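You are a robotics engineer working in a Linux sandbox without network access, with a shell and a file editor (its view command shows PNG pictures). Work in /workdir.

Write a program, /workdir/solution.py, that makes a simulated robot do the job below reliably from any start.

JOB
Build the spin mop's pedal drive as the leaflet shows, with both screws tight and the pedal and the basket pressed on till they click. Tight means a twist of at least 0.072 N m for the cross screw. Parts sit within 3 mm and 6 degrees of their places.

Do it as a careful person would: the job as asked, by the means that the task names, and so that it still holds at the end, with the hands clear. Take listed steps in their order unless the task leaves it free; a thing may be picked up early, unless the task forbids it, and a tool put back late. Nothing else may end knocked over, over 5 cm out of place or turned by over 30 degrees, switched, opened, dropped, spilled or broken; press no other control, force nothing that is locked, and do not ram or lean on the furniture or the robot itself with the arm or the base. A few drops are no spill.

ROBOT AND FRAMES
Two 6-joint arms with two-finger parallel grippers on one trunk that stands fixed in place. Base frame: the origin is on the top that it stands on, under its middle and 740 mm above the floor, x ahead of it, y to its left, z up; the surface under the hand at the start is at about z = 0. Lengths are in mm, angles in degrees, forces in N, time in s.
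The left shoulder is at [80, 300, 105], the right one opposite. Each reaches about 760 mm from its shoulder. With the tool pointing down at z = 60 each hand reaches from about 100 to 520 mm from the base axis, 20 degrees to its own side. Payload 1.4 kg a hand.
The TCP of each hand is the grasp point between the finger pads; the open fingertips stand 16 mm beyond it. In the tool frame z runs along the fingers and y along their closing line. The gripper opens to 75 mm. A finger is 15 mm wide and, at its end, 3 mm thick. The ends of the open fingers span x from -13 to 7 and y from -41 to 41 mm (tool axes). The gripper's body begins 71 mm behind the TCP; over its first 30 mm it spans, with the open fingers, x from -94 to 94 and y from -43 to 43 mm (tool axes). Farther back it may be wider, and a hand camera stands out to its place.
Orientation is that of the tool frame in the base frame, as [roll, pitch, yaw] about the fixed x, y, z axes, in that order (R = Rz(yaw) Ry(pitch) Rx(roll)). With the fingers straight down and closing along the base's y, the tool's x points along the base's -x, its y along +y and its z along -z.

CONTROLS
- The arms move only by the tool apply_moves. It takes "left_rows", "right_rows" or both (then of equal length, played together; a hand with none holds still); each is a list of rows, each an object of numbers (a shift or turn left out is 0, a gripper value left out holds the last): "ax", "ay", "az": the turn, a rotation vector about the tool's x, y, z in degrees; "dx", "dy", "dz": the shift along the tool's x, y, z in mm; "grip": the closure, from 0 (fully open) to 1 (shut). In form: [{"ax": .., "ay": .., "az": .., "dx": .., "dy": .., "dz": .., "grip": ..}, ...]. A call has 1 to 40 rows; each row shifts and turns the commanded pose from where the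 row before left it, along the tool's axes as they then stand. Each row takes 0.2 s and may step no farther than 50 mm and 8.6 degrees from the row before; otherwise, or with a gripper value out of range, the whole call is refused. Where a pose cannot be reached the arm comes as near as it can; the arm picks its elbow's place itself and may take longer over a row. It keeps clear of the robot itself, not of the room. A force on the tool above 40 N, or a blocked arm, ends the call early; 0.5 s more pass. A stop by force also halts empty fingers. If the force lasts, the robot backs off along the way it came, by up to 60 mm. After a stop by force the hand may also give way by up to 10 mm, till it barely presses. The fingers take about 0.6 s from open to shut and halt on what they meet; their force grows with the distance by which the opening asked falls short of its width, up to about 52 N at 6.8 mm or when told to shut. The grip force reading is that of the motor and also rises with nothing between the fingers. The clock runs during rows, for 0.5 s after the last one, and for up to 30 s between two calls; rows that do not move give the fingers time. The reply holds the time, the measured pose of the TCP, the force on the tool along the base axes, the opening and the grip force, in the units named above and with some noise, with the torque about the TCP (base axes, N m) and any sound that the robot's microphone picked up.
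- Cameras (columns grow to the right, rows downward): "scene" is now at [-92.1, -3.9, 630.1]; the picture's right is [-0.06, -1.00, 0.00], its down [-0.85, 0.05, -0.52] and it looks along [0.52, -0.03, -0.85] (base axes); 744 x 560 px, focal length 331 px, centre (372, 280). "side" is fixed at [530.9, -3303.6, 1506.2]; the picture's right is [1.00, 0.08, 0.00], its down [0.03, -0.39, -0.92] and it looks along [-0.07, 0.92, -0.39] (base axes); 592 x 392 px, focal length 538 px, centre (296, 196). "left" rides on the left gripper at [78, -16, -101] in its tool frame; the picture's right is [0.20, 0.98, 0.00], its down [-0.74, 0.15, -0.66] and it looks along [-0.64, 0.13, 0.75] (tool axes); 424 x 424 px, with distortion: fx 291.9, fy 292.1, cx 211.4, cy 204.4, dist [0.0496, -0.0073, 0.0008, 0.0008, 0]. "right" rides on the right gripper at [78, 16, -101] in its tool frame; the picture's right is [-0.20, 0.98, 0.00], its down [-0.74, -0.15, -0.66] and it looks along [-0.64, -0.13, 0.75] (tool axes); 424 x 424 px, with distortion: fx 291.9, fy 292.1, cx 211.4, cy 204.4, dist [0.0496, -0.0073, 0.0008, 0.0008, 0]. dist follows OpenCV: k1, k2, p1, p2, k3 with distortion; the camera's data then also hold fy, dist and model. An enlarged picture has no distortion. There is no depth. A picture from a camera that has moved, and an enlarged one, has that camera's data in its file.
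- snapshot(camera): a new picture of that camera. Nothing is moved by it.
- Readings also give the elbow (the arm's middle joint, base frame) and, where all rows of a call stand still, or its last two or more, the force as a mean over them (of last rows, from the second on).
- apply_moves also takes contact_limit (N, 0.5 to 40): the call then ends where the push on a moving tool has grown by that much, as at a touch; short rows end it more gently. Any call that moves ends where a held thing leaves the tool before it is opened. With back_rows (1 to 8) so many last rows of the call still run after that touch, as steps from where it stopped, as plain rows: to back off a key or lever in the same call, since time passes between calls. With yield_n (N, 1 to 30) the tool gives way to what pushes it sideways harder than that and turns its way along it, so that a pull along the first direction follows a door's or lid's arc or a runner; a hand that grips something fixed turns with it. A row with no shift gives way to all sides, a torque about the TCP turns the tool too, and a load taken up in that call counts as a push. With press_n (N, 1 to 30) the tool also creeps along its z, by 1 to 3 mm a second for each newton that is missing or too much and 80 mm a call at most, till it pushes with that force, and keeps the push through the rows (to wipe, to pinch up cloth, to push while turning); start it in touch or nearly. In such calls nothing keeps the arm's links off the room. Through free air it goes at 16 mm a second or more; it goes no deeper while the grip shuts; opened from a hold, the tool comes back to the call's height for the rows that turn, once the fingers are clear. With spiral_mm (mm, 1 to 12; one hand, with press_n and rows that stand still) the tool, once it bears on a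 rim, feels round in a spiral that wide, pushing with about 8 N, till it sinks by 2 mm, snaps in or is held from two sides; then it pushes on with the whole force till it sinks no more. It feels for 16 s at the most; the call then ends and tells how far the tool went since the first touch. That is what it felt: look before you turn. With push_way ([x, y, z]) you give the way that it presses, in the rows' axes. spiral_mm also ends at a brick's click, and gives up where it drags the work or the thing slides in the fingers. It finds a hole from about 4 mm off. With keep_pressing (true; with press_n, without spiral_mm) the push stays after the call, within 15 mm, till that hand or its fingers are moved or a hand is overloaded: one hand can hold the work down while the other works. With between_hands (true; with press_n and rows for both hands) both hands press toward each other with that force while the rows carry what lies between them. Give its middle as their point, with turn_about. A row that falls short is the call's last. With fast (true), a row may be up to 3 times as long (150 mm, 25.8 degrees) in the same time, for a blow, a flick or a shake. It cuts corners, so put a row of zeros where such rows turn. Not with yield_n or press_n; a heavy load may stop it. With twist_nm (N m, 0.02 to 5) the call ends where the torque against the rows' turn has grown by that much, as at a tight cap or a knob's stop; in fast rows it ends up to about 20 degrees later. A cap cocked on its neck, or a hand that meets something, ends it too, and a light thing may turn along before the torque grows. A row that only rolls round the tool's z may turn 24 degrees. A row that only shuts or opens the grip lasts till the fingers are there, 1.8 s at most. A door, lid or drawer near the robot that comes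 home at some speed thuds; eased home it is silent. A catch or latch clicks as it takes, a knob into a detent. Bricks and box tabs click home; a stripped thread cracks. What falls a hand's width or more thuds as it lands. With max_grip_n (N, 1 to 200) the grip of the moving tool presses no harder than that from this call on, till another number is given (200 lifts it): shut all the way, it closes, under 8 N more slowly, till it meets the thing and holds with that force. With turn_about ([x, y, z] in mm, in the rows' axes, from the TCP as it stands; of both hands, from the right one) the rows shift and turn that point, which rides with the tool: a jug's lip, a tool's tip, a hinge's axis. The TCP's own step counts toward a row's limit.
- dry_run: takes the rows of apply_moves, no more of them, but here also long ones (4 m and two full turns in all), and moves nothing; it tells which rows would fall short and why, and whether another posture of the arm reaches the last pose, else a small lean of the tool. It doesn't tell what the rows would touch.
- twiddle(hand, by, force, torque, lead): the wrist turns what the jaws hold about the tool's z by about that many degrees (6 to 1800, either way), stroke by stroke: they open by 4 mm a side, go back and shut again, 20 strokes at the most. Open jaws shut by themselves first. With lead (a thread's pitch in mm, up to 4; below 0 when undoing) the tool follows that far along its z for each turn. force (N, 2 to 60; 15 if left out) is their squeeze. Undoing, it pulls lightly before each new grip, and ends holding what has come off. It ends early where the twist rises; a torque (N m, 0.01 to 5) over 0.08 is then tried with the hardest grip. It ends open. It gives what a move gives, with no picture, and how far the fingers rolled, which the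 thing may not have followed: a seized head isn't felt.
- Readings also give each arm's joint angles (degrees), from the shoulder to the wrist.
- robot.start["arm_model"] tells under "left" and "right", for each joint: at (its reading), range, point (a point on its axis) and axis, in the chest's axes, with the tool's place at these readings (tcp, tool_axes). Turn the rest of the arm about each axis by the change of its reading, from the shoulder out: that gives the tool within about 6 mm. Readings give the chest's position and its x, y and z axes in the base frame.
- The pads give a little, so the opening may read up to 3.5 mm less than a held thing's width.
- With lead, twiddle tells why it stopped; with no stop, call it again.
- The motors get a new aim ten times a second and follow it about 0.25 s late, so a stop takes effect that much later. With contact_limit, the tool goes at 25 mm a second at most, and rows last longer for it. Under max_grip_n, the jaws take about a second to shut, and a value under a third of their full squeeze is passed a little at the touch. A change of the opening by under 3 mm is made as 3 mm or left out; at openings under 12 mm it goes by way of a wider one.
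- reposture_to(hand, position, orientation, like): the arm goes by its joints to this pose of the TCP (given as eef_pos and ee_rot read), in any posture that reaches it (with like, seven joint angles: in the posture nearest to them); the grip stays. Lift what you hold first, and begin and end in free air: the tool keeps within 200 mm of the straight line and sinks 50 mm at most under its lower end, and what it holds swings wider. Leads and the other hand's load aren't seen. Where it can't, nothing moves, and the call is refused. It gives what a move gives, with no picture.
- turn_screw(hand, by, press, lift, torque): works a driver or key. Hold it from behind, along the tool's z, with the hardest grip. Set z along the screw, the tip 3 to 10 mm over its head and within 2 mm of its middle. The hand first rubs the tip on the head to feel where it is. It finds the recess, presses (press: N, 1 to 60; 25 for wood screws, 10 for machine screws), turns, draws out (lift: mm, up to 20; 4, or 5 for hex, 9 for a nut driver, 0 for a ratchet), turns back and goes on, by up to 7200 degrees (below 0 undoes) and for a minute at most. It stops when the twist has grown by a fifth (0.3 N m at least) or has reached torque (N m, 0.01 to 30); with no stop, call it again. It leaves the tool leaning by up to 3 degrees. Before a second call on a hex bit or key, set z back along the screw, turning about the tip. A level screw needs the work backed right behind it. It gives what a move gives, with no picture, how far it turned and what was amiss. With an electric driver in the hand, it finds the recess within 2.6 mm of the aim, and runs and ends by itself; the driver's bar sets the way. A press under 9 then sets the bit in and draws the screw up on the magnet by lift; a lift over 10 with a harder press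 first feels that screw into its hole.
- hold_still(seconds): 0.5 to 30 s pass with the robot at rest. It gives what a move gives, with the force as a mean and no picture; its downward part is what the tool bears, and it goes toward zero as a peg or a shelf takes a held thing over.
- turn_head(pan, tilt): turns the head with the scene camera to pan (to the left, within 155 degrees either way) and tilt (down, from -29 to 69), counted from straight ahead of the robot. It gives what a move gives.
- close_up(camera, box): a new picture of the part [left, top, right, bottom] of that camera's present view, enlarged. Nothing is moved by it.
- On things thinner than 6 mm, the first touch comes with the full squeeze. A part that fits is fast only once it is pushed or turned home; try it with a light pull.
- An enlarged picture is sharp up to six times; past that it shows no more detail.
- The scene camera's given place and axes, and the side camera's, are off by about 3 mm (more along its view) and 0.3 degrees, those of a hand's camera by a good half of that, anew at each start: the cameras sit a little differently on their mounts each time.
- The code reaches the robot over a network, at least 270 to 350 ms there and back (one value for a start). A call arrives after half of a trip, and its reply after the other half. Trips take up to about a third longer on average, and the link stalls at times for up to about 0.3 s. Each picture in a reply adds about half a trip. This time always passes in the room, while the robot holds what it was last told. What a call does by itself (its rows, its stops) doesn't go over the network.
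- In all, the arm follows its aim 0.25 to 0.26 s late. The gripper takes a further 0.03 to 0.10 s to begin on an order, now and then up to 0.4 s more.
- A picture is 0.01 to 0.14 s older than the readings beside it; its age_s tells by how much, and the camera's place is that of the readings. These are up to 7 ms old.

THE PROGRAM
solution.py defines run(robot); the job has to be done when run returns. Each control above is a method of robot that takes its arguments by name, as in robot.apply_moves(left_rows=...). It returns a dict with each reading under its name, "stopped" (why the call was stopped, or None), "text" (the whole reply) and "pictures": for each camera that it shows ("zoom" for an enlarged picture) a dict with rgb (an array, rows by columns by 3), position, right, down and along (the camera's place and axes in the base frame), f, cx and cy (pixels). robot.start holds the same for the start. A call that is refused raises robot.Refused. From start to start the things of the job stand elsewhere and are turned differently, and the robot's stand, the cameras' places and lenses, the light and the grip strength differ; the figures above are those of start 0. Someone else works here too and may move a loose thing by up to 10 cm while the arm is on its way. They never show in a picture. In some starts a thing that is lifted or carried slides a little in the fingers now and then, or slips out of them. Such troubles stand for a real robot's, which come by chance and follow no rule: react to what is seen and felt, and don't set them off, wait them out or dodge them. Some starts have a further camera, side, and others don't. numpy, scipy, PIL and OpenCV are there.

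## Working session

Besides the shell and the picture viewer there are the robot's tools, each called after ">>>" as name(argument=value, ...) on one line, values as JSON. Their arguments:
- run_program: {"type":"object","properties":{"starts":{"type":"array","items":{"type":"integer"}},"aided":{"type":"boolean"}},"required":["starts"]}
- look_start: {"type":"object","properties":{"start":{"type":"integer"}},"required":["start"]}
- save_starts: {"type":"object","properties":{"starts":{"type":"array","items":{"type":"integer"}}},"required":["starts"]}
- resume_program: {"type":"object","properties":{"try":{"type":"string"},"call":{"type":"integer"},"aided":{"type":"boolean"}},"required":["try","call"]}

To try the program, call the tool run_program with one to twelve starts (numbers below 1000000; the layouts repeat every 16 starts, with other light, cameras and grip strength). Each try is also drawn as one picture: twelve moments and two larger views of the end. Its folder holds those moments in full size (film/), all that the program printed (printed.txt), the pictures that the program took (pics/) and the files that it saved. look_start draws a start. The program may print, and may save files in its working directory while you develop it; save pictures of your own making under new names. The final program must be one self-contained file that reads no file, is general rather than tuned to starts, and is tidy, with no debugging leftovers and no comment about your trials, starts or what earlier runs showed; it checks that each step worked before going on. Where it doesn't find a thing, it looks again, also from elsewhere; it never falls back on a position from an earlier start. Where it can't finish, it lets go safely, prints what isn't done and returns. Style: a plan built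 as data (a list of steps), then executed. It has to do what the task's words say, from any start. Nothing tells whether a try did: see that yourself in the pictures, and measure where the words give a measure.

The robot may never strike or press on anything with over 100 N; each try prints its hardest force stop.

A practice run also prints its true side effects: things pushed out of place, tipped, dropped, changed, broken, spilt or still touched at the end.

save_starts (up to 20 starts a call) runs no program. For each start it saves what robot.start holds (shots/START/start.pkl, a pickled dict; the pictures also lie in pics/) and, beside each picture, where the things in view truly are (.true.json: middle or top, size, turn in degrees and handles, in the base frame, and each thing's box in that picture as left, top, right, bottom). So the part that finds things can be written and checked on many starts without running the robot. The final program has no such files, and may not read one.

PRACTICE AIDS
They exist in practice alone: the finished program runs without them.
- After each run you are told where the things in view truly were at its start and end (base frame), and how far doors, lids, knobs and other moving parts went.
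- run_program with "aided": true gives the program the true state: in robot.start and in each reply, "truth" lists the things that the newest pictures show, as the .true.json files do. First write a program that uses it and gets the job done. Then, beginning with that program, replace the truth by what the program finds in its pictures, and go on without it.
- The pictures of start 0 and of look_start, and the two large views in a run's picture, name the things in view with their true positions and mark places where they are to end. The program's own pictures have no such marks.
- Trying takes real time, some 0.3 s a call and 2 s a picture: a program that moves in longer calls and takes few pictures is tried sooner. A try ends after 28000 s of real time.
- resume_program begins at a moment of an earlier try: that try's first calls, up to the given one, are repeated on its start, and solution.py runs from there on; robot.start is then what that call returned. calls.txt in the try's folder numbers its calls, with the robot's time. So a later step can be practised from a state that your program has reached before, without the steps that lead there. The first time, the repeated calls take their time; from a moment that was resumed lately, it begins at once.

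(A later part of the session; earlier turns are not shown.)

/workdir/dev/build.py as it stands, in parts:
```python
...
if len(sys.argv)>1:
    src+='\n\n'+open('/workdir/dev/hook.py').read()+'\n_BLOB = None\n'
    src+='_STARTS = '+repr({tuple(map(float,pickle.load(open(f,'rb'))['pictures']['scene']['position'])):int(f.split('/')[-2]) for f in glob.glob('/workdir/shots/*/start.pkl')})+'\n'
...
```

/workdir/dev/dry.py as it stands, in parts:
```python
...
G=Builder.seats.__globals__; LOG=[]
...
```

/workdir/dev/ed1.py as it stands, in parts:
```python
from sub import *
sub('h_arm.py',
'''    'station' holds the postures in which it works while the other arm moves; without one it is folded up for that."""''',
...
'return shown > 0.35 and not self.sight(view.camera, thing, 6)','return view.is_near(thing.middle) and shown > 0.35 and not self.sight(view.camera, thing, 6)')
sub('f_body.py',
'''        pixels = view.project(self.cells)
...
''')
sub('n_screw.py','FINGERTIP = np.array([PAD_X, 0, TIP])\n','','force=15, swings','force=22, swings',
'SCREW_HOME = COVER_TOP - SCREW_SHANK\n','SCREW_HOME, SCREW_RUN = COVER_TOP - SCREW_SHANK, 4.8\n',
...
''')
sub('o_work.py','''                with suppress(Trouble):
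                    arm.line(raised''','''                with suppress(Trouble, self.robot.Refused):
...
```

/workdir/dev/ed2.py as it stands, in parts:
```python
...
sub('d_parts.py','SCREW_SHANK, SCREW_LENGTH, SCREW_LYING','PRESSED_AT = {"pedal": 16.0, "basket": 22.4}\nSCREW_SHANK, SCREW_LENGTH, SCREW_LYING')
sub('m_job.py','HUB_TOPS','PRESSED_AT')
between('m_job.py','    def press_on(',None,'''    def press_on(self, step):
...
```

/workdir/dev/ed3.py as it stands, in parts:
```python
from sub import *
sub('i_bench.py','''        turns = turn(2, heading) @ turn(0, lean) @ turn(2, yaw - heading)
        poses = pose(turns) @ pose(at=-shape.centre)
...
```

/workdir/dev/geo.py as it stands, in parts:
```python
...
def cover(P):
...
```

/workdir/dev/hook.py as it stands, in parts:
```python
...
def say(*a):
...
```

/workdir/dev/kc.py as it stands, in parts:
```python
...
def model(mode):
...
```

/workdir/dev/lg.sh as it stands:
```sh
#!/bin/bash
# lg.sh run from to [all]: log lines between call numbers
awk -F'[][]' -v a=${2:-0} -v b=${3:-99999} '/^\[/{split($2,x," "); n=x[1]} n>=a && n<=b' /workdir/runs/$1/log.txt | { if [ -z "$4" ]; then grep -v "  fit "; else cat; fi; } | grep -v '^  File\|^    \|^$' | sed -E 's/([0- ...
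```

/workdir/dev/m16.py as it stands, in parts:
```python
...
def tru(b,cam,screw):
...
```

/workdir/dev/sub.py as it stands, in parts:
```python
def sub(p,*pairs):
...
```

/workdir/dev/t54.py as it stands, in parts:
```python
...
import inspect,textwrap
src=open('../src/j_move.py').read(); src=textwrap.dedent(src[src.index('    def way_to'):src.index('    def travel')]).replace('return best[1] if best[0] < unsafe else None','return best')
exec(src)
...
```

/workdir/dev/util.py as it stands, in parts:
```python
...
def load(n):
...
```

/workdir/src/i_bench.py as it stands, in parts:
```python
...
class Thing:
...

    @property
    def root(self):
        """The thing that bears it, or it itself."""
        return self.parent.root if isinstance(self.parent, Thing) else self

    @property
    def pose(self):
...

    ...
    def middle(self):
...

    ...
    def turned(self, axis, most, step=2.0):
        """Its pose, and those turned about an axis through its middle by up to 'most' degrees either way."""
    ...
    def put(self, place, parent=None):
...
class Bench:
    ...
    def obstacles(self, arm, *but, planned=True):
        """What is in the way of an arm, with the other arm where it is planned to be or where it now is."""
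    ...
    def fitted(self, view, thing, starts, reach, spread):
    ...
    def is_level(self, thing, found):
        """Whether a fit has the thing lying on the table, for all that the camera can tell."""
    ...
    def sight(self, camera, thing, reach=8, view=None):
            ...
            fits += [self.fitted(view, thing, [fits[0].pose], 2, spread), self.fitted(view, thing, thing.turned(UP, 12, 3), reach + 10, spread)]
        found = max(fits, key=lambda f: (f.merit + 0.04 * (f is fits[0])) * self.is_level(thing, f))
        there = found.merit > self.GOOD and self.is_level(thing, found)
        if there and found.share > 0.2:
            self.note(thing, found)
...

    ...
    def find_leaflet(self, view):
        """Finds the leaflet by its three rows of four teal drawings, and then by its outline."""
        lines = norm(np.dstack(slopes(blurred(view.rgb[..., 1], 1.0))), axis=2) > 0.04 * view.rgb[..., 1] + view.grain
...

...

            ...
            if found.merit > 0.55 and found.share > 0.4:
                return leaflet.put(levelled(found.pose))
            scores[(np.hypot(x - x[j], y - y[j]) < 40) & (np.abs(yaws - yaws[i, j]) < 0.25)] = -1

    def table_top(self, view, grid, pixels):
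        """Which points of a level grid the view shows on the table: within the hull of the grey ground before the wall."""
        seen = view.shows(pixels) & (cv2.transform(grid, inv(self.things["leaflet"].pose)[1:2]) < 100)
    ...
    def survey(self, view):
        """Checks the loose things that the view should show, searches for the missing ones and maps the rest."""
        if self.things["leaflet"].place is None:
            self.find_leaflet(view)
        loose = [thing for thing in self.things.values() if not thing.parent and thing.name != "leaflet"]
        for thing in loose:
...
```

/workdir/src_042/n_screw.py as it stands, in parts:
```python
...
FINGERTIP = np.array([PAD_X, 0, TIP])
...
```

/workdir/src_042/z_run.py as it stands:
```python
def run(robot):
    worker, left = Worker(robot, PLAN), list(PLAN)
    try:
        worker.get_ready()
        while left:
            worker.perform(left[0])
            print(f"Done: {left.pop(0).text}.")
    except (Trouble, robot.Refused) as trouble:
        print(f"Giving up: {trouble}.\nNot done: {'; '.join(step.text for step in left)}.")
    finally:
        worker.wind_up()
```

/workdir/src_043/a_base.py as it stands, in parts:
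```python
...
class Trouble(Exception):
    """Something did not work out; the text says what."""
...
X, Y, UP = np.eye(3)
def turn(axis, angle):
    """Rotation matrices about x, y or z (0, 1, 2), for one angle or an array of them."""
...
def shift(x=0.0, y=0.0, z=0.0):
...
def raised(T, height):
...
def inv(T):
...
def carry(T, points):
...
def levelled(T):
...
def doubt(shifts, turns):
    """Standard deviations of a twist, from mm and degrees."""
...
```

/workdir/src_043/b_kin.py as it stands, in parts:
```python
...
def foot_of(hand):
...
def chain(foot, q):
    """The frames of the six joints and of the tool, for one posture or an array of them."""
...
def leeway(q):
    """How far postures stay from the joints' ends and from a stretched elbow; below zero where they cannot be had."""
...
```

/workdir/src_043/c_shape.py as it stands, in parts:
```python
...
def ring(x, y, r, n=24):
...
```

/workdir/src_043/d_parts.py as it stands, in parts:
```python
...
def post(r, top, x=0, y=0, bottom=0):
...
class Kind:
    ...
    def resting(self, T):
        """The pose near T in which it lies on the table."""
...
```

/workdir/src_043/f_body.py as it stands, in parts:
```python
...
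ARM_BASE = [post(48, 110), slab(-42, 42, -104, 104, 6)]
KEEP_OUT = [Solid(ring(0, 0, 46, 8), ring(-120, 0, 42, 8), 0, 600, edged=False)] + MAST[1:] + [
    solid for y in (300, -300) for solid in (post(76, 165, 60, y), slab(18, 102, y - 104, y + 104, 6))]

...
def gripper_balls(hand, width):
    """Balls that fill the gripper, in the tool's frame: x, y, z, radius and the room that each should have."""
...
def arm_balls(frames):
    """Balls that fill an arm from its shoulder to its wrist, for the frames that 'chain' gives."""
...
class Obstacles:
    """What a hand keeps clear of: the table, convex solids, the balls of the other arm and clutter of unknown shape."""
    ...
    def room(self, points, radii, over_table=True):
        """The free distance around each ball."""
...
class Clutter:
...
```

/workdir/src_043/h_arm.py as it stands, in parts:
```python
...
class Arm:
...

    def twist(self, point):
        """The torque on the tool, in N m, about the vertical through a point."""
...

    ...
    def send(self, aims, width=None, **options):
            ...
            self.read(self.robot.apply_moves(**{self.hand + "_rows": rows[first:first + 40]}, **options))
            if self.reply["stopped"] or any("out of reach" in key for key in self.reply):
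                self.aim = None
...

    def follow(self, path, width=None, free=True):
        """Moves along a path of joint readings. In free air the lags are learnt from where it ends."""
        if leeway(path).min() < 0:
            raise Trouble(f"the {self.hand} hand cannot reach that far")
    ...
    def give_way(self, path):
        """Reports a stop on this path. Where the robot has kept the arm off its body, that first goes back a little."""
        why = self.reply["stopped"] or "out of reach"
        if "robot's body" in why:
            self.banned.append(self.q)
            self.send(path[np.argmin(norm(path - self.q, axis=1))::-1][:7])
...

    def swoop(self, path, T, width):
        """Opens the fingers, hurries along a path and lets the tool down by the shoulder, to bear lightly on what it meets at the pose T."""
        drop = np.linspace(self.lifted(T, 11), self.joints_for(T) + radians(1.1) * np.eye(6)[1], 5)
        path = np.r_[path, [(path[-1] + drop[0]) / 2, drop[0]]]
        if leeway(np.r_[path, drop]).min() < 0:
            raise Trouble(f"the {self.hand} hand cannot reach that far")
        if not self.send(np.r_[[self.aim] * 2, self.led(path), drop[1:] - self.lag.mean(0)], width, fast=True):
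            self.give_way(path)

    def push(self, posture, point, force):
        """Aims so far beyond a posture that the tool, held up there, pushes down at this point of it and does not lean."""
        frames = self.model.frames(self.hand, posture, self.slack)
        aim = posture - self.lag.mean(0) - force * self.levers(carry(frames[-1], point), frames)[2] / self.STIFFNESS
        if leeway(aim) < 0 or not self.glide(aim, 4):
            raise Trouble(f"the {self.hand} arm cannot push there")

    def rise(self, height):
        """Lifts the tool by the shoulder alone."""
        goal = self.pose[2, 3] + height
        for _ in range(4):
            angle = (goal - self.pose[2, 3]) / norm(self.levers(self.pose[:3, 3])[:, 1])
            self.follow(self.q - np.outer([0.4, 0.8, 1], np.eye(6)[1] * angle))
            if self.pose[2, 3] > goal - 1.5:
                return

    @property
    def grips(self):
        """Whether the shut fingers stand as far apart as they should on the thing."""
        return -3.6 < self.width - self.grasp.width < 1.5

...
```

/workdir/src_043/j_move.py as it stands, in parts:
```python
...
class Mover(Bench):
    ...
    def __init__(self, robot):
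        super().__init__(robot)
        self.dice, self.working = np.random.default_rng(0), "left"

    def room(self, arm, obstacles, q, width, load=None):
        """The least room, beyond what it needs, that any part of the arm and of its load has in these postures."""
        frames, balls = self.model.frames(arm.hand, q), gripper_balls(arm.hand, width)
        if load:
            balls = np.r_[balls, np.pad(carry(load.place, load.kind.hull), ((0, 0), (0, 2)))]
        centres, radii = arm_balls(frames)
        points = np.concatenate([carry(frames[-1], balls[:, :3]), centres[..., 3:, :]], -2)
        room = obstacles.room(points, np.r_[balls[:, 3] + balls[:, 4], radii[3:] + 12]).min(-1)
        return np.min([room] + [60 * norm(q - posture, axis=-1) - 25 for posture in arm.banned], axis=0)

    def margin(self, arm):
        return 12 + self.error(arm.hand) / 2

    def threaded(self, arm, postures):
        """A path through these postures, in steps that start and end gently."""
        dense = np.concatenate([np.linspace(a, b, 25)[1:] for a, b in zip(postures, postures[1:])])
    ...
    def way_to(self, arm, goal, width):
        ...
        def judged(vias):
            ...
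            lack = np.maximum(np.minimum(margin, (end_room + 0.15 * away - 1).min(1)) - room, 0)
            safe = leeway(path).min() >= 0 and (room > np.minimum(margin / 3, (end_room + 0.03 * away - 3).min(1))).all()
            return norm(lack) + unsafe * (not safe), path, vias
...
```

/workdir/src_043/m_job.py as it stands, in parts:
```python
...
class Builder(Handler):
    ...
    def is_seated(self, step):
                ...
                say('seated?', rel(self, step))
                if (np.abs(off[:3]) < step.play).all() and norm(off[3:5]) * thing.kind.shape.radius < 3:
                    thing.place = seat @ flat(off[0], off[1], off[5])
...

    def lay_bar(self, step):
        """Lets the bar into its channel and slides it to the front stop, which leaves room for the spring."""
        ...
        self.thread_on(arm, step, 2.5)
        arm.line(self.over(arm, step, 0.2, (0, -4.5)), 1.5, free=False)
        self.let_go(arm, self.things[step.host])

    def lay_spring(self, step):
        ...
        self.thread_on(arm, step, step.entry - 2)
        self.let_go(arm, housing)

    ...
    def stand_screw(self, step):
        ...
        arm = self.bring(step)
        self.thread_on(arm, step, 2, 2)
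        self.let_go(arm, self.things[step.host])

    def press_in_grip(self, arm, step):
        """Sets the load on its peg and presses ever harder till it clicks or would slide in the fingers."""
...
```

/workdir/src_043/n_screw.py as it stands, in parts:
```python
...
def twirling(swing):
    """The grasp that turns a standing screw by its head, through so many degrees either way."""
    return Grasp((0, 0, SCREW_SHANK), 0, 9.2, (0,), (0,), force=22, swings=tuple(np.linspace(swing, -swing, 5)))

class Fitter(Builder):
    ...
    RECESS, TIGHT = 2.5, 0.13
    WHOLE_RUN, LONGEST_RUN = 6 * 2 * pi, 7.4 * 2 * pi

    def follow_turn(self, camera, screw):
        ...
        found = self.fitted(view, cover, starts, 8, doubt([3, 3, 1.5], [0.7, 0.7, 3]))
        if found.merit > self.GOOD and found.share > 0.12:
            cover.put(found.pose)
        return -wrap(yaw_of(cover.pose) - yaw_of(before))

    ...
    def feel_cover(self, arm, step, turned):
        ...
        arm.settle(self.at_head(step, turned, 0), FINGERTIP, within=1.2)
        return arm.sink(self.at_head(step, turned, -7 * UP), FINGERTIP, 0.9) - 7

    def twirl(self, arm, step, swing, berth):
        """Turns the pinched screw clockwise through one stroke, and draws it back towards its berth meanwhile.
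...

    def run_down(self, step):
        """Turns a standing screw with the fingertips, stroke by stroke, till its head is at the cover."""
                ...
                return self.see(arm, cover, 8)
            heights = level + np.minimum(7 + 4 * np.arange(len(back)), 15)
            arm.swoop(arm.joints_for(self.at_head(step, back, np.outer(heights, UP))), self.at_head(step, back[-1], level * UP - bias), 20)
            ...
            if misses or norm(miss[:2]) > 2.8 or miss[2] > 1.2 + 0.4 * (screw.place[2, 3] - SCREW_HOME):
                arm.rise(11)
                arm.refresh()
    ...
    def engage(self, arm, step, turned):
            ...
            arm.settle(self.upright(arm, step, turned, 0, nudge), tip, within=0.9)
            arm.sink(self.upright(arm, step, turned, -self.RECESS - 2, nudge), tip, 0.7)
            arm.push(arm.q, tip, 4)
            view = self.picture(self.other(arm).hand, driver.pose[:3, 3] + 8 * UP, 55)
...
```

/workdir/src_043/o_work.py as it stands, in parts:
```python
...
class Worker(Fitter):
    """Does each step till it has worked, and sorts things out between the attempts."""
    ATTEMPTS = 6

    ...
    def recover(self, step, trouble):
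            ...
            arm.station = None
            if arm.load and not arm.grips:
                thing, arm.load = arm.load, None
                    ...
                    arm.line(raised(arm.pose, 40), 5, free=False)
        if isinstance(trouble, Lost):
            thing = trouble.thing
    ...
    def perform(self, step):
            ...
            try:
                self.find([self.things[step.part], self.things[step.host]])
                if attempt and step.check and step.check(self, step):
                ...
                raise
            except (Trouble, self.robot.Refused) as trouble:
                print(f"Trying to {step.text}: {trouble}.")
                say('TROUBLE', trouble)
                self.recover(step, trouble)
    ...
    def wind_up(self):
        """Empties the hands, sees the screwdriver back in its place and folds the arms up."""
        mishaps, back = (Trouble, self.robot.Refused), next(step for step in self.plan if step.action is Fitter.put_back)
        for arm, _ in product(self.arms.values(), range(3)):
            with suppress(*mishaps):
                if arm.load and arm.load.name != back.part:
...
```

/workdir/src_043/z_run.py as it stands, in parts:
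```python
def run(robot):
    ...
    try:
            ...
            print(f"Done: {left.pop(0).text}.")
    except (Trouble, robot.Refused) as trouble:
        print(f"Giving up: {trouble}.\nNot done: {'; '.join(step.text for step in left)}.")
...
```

```bash
cd /workdir && cp -r src src_043b && cat > dev/ed4.py <<'E'
import sys; sys.path.insert(0,'/workdir/dev')
from sub import *
# 0
sub('i_bench.py','''        if self.things["leaflet"].place is None:
            self.find_leaflet(view)
''','''        if self.things["leaflet"].place is None and not self.find_leaflet(view):
            return
''','''and then by its outline."""''','''and then by its outline. Tells whether it was found."""''',
'''                return leaflet.put(levelled(found.pose))
            scores[(np.hypot(x - x[j], y - y[j]) < 40) & (np.abs(yaws - yaws[i, j]) < 0.25)] = -1
''','''                leaflet.put(levelled(found.pose))
                return True
            scores[(np.hypot(x - x[j], y - y[j]) < 40) & (np.abs(yaws - yaws[i, j]) < 0.25)] = -1
        return False
''')
# 1, 6
between('i_bench.py','''        found = max(fits, key=lambda f: (f.merit + 0.04''','''        if there and found.share''','''        best = max(fits, key=lambda f: f.merit)
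        if best.merit > self.GOOD and not self.is_level(thing, best):
            fits += [self.fitted(view, thing, [thing.kind.resting(best.pose), thing.pose], reach, doubt([4, 4, 0.3], [0.1, 0.1, 3]))]
        found = max(fits, key=lambda f: (f.merit + 0.04 * (f is fits[0])) * self.is_level(thing, f))
        moved = norm(carry(found.pose, thing.kind.shape.centre) - thing.middle) > reach + 4
        there = found.merit > max(self.GOOD, moved * thing.kind.least) and self.is_level(thing, found)
''')
sub('m_job.py','''    def lay_bar(self, step):''','''    def leave_on(self, arm, step):
        """Lets go of the load, unless its host has been moved away from under it."""
        host = self.things[step.host]
        self.see(arm, host.root, 4)
        if norm(self.offset(step)[:2]) > 10:
            raise Trouble(f"the {host.name} has moved")
        self.let_go(arm, host)

    def lay_bar(self, step):''',
'''1.5, free=False)
        self.let_go(arm, self.things[step.host])''','''1.5, free=False)
        self.leave_on(arm, step)''',
'''        self.let_go(arm, housing)''','''        self.leave_on(arm, step)''',
'''        self.let_go(arm, self.things[step.host])''','''        self.leave_on(arm, step)''')
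# 2, 3
between('j_move.py','''    def room(self, arm''','''    def margin''','''    def room(self, arm, obstacles, q, width, load=None):
        """The least room, beyond what it needs, that any part of the arm and of its load has in these postures.
        The robot guards its own body by what the joints read, so that is heeded as well."""
        def around(frames, balls, obstacles):
            centres, radii = arm_balls(frames)
            points = np.concatenate([carry(frames[-1], balls[:, :3]), centres[..., 4:, :]], -2)
            return obstacles.room(points, np.r_[balls[:, 3] + balls[:, 4], radii[4:] + 12], obstacles is not self.body).min(-1)

        balls = gripper_balls(arm.hand, width)
        rooms = [around(chain(foot_of(arm.hand), q), balls[-21:], self.body)] + [60 * norm(q - posture, axis=-1) - 25 for posture in arm.banned]
        if load:
            balls = np.r_[balls, np.pad(carry(load.place, load.kind.hull), ((0, 0), (0, 2)))]
        return np.min(rooms + [around(self.model.frames(arm.hand, q), balls, obstacles)], axis=0)

''')
sub('j_move.py','''        self.dice, self.working = np.random.default_rng(0), "left"
''','''        self.dice, self.working = np.random.default_rng(0), "left"
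        self.body = Obstacles([(KEEP_OUT, np.eye(4))], ((), ()), Clutter())
''','safe = leeway(path).min() >= 0 and','safe = arm.can_follow(path) and')
sub('f_body.py','ring(0, 0, 46, 8), ring(-120, 0, 42, 8)','ring(0, 0, 54, 8), ring(-120, 0, 46, 8)','post(76, 165, 60, y)','post(82, 165, 60, y)')
sub('h_arm.py','''    def twist(self, point):''','''    @property
    def guarded(self):
        """Whether the robot keeps the arm from coming nearer to its body."""
        return "robot's body" in self.reply["text"] or self.reply.get(f"{self.hand} joints allow a turn about the tool's z of") == [0, 0]

    def twist(self, point):''',
'''if self.reply["stopped"] or any("out of reach" in key for key in self.reply):''','''if self.reply["stopped"] or self.guarded or any("out of reach" in key for key in self.reply):''',
'''    def follow(self, path, width=None, free=True):''','''    def can_follow(self, path):
        """Whether a path keeps within the joints' ranges, or leaves them no further than the arm now does."""
        return leeway(path).min() >= min(0, leeway(self.q) - 0.005)

    def follow(self, path, width=None, free=True):''',
'''        if leeway(path).min() < 0:''','''        if not self.can_follow(path):''',
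'''        if leeway(np.r_[path, drop]).min() < 0:''','''        if not self.can_follow(np.r_[path, drop]):''',
'''        why = self.reply["stopped"] or "out of reach"
        if "robot's body" in why:
''','''        why = "too near the body" if self.guarded else self.reply["stopped"] or "out of reach"
        if self.guarded:
''')
sub('o_work.py','ATTEMPTS = 6','ATTEMPTS = 8')
# 4
between('h_arm.py','    def swoop(','    @property\n    def grips','''    def swoop(self, path, T, width):
        """Opens the fingers, hurries along a path and lets the tool down by the shoulder to the pose T."""
        drop = np.linspace(self.lifted(T, 11), self.joints_for(T) + radians(0.6) * np.eye(6)[1], 5)
        path = np.r_[path, [(path[-1] + drop[0]) / 2, drop[0]]]
        if not self.can_follow(np.r_[path, drop]):
            raise Trouble(f"the {self.hand} hand cannot reach that far")
        if not self.send(np.r_[[self.q - self.lag.mean(0)] * 2, self.led(path), drop[1:] - self.lag.mean(0)], width, fast=True):
            self.give_way(path)

    def pushing(self, posture, point, force):
        """How far beyond a posture the joints must strive for the tool, held up there, to push down at this point of it and not lean."""
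        frames = self.model.frames(self.hand, posture, self.slack)
        return -force * self.levers(carry(frames[-1], point), frames)[2] / self.STIFFNESS

    def push(self, posture, point, force):
        aim = posture - self.lag.mean(0) + self.pushing(posture, point, force)
        if leeway(aim) < 0 or not self.glide(aim, 4):
            raise Trouble(f"the {self.hand} arm cannot push there")

    def rise(self, height):
        """Lifts the tool by the shoulder alone."""
        goal = self.pose[2, 3] + height
        for more in (0, 1.5, 3, 4.5):
            angle = (goal + more - self.pose[2, 3]) / norm(self.levers(self.pose[:3, 3])[:, 1])
            self.follow(self.q - np.outer([0.4, 0.8, 1], np.eye(6)[1] * angle))
            if self.pose[2, 3] > goal - 1.5 - 0.1 * height:
                return

''')
sub('n_screw.py','force=22, swings','force=32, swings','WHOLE_RUN, LONGEST_RUN = 6 * 2 * pi, 7.4 * 2 * pi','WHOLE_RUN, LONGEST_RUN = 6.05 * 2 * pi, 7.4 * 2 * pi',
'''        if found.merit > self.GOOD and found.share > 0.12:
            cover.put(found.pose)
''','''        if found.merit < 0.4 and found.share > 0.2:
            raise Lost(cover)
        if found.merit > self.GOOD and found.share > 0.12:
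            cover.put(found.pose)
''')
between('n_screw.py','    def twirl(','    def run_down','''    def gap_under(self, screw):
        """How high a screw's head should stand over the cover, by how far it has been turned."""
        return SCREW_RUN * np.clip(1 - screw.wound / self.WHOLE_RUN, 0, 1)

    def twirl(self, arm, step, swing, berth):
        """Turns the pinched screw clockwise through one stroke, pressing on it to keep the assembly still, and draws it back
        towards its berth meanwhile. Near the end it turns lightly and a little at a time, till the assembly turns along."""
        screw = self.things[step.part]
        angles = np.linspace(0, radians(2 * swing), int(np.ceil(swing / 4)) + 1)[1:]
        at = carry(arm.pose, FINGERTIP - 0.7 * X * (self.off_head(arm, step, 0) @ arm.pose[:3, 0]))
        ways = at + np.outer(angles / angles[-1], np.r_[np.clip(berth - screw.middle[:2], -3, 3), 0])
        path = arm.joints_for(pose(turn(2, -angles), ways) @ pose(at=-at) @ arm.pose)
        while len(path) and not screw.fast:
            free = int((self.WHOLE_RUN - screw.wound) / angles[0])
            part, path = np.split(path, [max(free, 2)])
            arm.follow(part + [arm.pushing(posture, FINGERTIP, 4.5 if free > 2 else 0.5) for posture in part], free=False)
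            screw.wound += len(part) * angles[0]
            screw.place = shift(*step.seat[:2], SCREW_HOME + self.gap_under(screw))
            if len(path) or free <= 2:
                screw.fast = self.follow_turn(arm.hand, screw) > radians(4.5) and free <= 2
                say('  creep', degrees(screw.wound), arm.twist(at), arm.force, tru(self, arm.hand, screw))

''')
between('n_screw.py','''            heights = level + np.minimum''','''                arm.rise(11)''','''            say('  twirled', arm.force, self.off_head(arm, step, level))
            heights, gap = level + np.minimum(8 + 4 * np.arange(len(back)), 15), self.gap_under(screw)
            landing = self.at_head(step, back[-1], (level + 0.5 * gap - 0.8) * UP - bias)
            arm.swoop(arm.joints_for(self.at_head(step, back, np.outer(heights, UP))), landing, 20)
            screw.wound -= self.follow_turn(arm.hand, screw)
            miss = self.off_head(arm, step, level)
            say('stroke', degrees(screw.wound), 'gap', gap, 'miss', miss, 'bias', bias, arm.force, tru(self, arm.hand, screw))
            bias += 0.5 * np.clip(miss - (0.4 + 0.35 * gap) * UP, [-4, -4, -1], [4, 4, 1.5])
            if misses or norm(miss[:2]) > 2.8 or miss[2] > 1.2 + 0.7 * gap:
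''')
sub('n_screw.py','''        return arm.sink(self.at_head(step, turned, -7 * UP), FINGERTIP, 0.9) - 7
''','''        level = arm.sink(self.at_head(step, turned, -7 * UP), FINGERTIP, 0.9) - 7
        arm.relax()
        return level
''')
# 5
sub('n_screw.py','''            arm.sink(self.upright(arm, step, turned, -self.RECESS - 2, nudge), tip, 0.7)
''','''            arm.sink(self.upright(arm, step, turned, 2, nudge), tip)
            if norm(carry(inv(screw.pose), driver.pose[:3, 3])[:2] - nudge) > 1.5:
                arm.settle(self.upright(arm, step, turned, 0, nudge), tip, within=0.9)
            arm.sink(self.upright(arm, step, turned, -self.RECESS - 2, nudge), tip, 0.9)
''')
# 7
sub('m_job.py','''and norm(off[3:5]) * thing.kind.shape.radius < 3:''','''and np.ptp(np.cross(off[3:], thing.kind.shape.corners) @ UP) < 6:''')
# 8
sub('m_job.py','''        self.thread_on(arm, step, 2, 2)
''','''        self.thread_on(arm, step, 2, 2)
        if self.offset(step)[2] < 1.5:
            arm.rise(4.5 - self.offset(step)[2])
''')
# 9
between('o_work.py','''            if arm.load and not arm.grips:''','''        if isinstance(trouble, Lost)''','''            if arm.load and (arm.load.fast or not arm.grips):
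                thing, arm.load = arm.load, None
                if step.entry and thing.name == step.part and host.root.place is not None and norm(self.offset(step)[:2]) < 15:
                    thing.put(self.seat(step), host)
                else:
                    thing.put(None)
            with suppress(Trouble, self.robot.Refused):
                if arm.grasp and arm.grips and not arm.load:
                    arm.set_fingers(arm.grasp.width + 2 * self.LET_GO)
                if min(arm.pose[2, 3], arm.load.pose[2, 3] if arm.load else np.inf) < 85:
                    arm.line(raised(arm.pose, 40), 5, free=False)
''')
sub('o_work.py','self.find([self.things[step.part], self.things[step.host]])','self.find([self.things[name] for name in (step.part, step.host, step.mate) if name])')
E
python dev/ed4.py && grep -n "np.ptp" src/m_job.py; cat dev/dry.py | head -60
```

```text
117:                if (np.abs(off[:3]) < step.play).all() and np.ptp(np.cross(off[3:], thing.kind.shape.corners) @ UP) < 6:
# whole plan with ideal arms and stubbed sight, on the true layouts
from t11 import *
import t11, lib, traceback
G=Builder.seats.__globals__; LOG=[]
G['say']=lambda *a: LOG.append(a); G['rel']=G['tru']=lambda *a:''; G['_dump']=lambda *a:None
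class Refused(Exception): pass
def mk(n):
    class R: start=pickle.load(open(f'/workdir/shots/{n}/start.pkl','rb'))
    R.Refused=Refused; R.hold_still=lambda **k:None
    t11.Builder=lambda r:Worker(R,PLAN); b=bench_for(n); b.rows=0
    S=[]
    for f in glob.glob(f'/workdir/shots/{n}/pics/*.true.json'):
        for t in json.load(open(f))['things']:
            if t['name']=='cross screw' and not any(norm(np.subtract(t['centre'],u['centre']))<5 for u in S): S.append(t)
    for k in (0,1):
        s=b.things[f'screw {k+1}']
        s.put(flat(*S[k]['centre'][:2],radians(S[k]['yaw']))@s.kind.lie if k<len(S) else None)
    rng=np.random.default_rng(n)
    for t in b.things.values():
        if t.place is None and t.name=='leaflet': t.put(flat(800,0,-pi/2))
        if t.place is None:
            sp,room=b.free_spots(t,18); t.put(sp[rng.integers(len(sp))]); print('  (made up',t.name,')')
    b.model.error=None
    for a in b.arms.values(): a.b=b
    return b
def send(s,aims,width=None,**k):
    s.b.rows+=len(aims)+4; s.aim=aims[-1]; d=s.aim-s.q
    s.q=np.clip(s.q,s.aim+s.LAG[0],s.aim+s.LAG[1])
    if width is not None: s.width=s.grasp.width if width==0 and 'trav' not in k and len(aims)==1 else width
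    return True
Arm.send=send; Arm.anchor=lambda s:setattr(s,'aim',s.q); _r=Arm.read; Arm.read=lambda s,r:r and _r(s,r)
_p=Arm.push
def push(s,*a): _p(s,a[0],a[1],0); s.pressed and setattr(s.pressed,"fast",True)
Arm.push=push; Arm.twist=lambda s,p:1
Bench.error=lambda s,c:7; Bench.picture=lambda s,*a:None; Bench.sight=lambda s,*a:True; Handler.see_spring=lambda *a:None
def sr(s,view,thing,starts,*a):
    thing.place=inv(thing.parent.pose)@starts[0]; return True
Bench.sight_rider=sr
class F:
    def __init__(s,T): s.pose=T; s.merit=s.share=1
Bench.fitted=lambda s,v,t,starts,*a:F(starts[0])
Fitter.find_tip=lambda s,v,d,h=None:d.pose[:3,3]; Fitter.feel_length=lambda *a:None
def ft(s,cam,screw):
    who=sys._getframe(1).f_code.co_name; a=radians(8)*(who=='drive' or who=='twirl' and screw.wound>radians(2210)); c=screw.root; ab=pose(at=screw.middle); c.put(ab@spin(-a)@inv(ab)@c.pose); return a
Fitter.follow_turn=ft
if __name__=='__main__':
  for n in map(int,sys.argv[1:]):
    t0=time.time(); b=mk(n); LOG.clear(); T=[]
    try:
        for a in b.arms.values(): b.park(a)
        for st in PLAN: t1=time.time(); b.perform(st); T.append(round(time.time()-t1))
        b.wind_up()
    except Trouble as e: print('GAVE UP',st.text,e)
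    except Exception: traceback.print_exc()
    print(n,'rows',b.rows,'cpu',T)
    for l in LOG:
        if l[0]=='sites': print('  ',*l[2:8],np.array(l[8]))
    print('  ',' | '.join(f'{l[0][:6]} {l[2]:.0f}'+(f'/{l[4]:.0f}' if l[2]>9 else '') for l in LOG if len(l)>1 and isinstance(l[1],str) and l[1]=='direct'))
```

```bash
cd /workdir && cat > dev/ed5.py <<'E'
import sys; sys.path.insert(0,'/workdir/dev')
from sub import *
sub('o_work.py','''            except (Trouble, self.robot.Refused) as trouble:
''','''            except Exception as trouble:
''',"say('TROUBLE', trouble)","say('TROUBLE', trouble, '' if isinstance(trouble, Trouble) else _tb.format_exc())",
'''        mishaps, back = (Trouble, self.robot.Refused), next(''','''        back = next(''','suppress(*mishaps)','suppress(Exception)')
sub('z_run.py','except (Trouble, robot.Refused) as trouble','except Exception as trouble')
sub('dev/dry.py',"G['_dump']=lambda *a:None","G['_dump']=lambda *a:None; G['_tb']=traceback")
E
python dev/ed5.py; grep -n "cover\|TROUBLE\|STATE" runs/043_start6/log.txt | grep -v "fit scene" | sed -E 's/([0-9]\.[0-9]{2})[0-9]+/\1/g; s/  +/ /g' | cut -c1-170 | tail -42
```

```text
65:[65 90s] fit left cover 1.00/0.98 sh0.93 d [1.7 5. 0.6] r [0.3 0.2 0.2]
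66:[69 98s] fit left cover 0.99/0.99 sh0.78 d [ 1.2 -0.2 2. ] r [ 0.6 -0.8 -0.1]
68:[73 106s] fit left cover 0.98/0.95 sh0.78 d [-2.2 1.2 -1. ] r [-0.1 0.7 0.2]
69:[77 114s] fit left cover 0.97/0.94 sh0.66 d [-0.1 -0.7 -0.2] r [-0.6 0.1 -0.1]
103:[104 164s] === STATE 0 housing wall 6.0
113:[129 210s] === STATE 1 bar wall 7.3
131:[160 254s] === STATE 4 spindle wall 8.6
152:[201 323s] === STATE 6 cover wall 10.7
153:[201 323s] cover direct 3.58 relay inf
154:[205 330s] fit left cover 1.00/0.94 sh0.89 d [-0.3 0.5 -0.1] r [-0.1 -0. 0.1]
155:[208 336s] fit left cover 1.00/0.90 sh0.68 d [ 0.5 0.3 -0. ] r [-0.1 0.4 0.1]
156:[210 339s] fit left cover 0.99/0.91 sh0.63 d [-0.9 -0. 0.6] r [-0.2 0.1 -0. ]
160:[223 362s] fit left cover (held) 0.98/0.87 sh0.58 d [0. 0.2 0.1] r [ 0.1 -0. -0.3]
161:[225 366s] fit left cover (held) 0.98/0.88 sh0.58 d [ 0.2 -0.1 -0.2] r [ 0.1 0.1 -0. ]
163:[227 370s] cover left tilt 31.27 q [-62. 41. -41. -28. 17. 27.]
174:[279 452s] fit left cover 0.89/0.89 sh0.68 d [ 6.4 -18.7 3. ] r [-0.4 -0.1 -4.6]
176:[279 452s] cover 0.89 0.86 16.24 0.30 [ 1.13 0.02 11.13 -3.93 -3.65 -0.14]
177:[282 459s] fit left cover 1.00/0.91 sh0.70 d [ 6.9 -19.6 3.5] r [-0.5 -0.2 -4.5]
179:[282 459s] cover 0.95 0.57 16.75 0.49 [ 0.13 -2.36 14.48 -0.23 -3.97 -1.79]
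180:[285 466s] fit left cover 0.98/0.95 sh0.78 d [ 6.8 -19.1 1.9] r [-0.5 0.1 -4.5]
182:[285 466s] cover 0.96 0.86 15.15 0.43 [-0.3 -0.13 12.04 -0.73 -0.28 -0.39]
183:[285 466s] TROUBLE the cover is not seen in its place
184:[289 471s] fit left cover 0.96/0.91 sh0.72 d [ 6.9 -19.3 2.7] r [-0.6 -0.2 -4.5]
186:[289 471s] cover 0.93 0.64 15.97 0.54 [-1.01 -1.17 13.87 0.01 -4.05 -1.41]
187:[292 474s] fit left cover 0.98/0.92 sh0.83 d [ 7.1 -19.6 2.3] r [-0.6 -0.1 -4.5]
189:[292 474s] cover 0.95 0.82 15.57 0.53 [-0.32 -0.2 12.05 -0.87 -0.19 -0.33]
190:[295 478s] fit left cover 0.97/0.93 sh0.78 d [ 6.6 -19.8 1.3] r [-0.5 -0. -4.6]
192:[295 478s] cover 0.95 0.84 14.58 0.41 [-0.08 -0.5 12.82 -0.28 0.01 -0.27]
193:[295 478s] === STATE 14 pedal wall 16.4
194:[298 482s] fit left cover 0.92/0.89 sh0.60 d [0.1 1.1 2.1] r [ 0. 0. -0.3]
218:[346 555s] fit right cover 0.95/0.96 sh0.40 d [1.3 0.4 0. ] r [ 0. -0.2 0.5]
220:[348 558s] fit right cover 0.84/0.95 sh0.33 d [-0.2 0.1 0.6] r [ 0.1 -0.1 0.1]
```

```bash
cd /workdir && grep -n "TROUBLE\|STATE" runs/043_start8/log.txt | cut -c1-150; N=$(grep -m1 TROUBLE runs/043_start8/log.txt | sed -E 's/^\[([0-9]+).*/\1/'); dev/lg.sh 043_start8 $N $((N+40)) all | grep -i "bar\|TROUB" | head -40
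```

```text
47:[54 85s] === STATE 1 bar wall 3.0
58:[75 119s] TROUBLE dropped on purpose
81:[102 148s] TROUBLE the bar is not where it was seen
105:[127 176s] TROUBLE the bar is not where it was seen
107:[131 187s] === STATE 2 spring wall 6.5
[75 119s] TROUBLE dropped on purpose
[95 128s] fit scene bar 0.92/0.75 sh0.83 d [31.8 -8.4 0.8] r [ 0.4 -0.4 -117.2]
[96 128s] fit scene bar 0.86/0.77 sh0.94 d [-3.6 0.6 3.8] r [-1.1 -2.6 -0.9]
[96 128s] bar direct 6.64 relay inf
[99 145s] fit left bar 0.79/0.74 sh0.85 d [-8.9 1.1 8.7] r [2.7 0.5 0.3]
[99 145s] fit left bar 0.85/0.81 sh0.83 d [ 0.6 -0.5 1.2] r [-0.7 -1.8 -0.3]
[99 145s] fit left bar 0.79/0.74 sh0.85 d [-8.9 1.1 8.7] r [2.7 0.5 0.3]
[101 148s] fit left bar 0.90/0.82 sh1.00 d [-2.1 0.9 4.4] r [ 2.5 -2.4 0. ]
[102 148s] fit left bar 0.96/0.90 sh1.00 d [-2. 0.8 5.3] r [ 2.3 -3.6 -0.1]
[102 148s] TROUBLE the bar is not where it was seen
```

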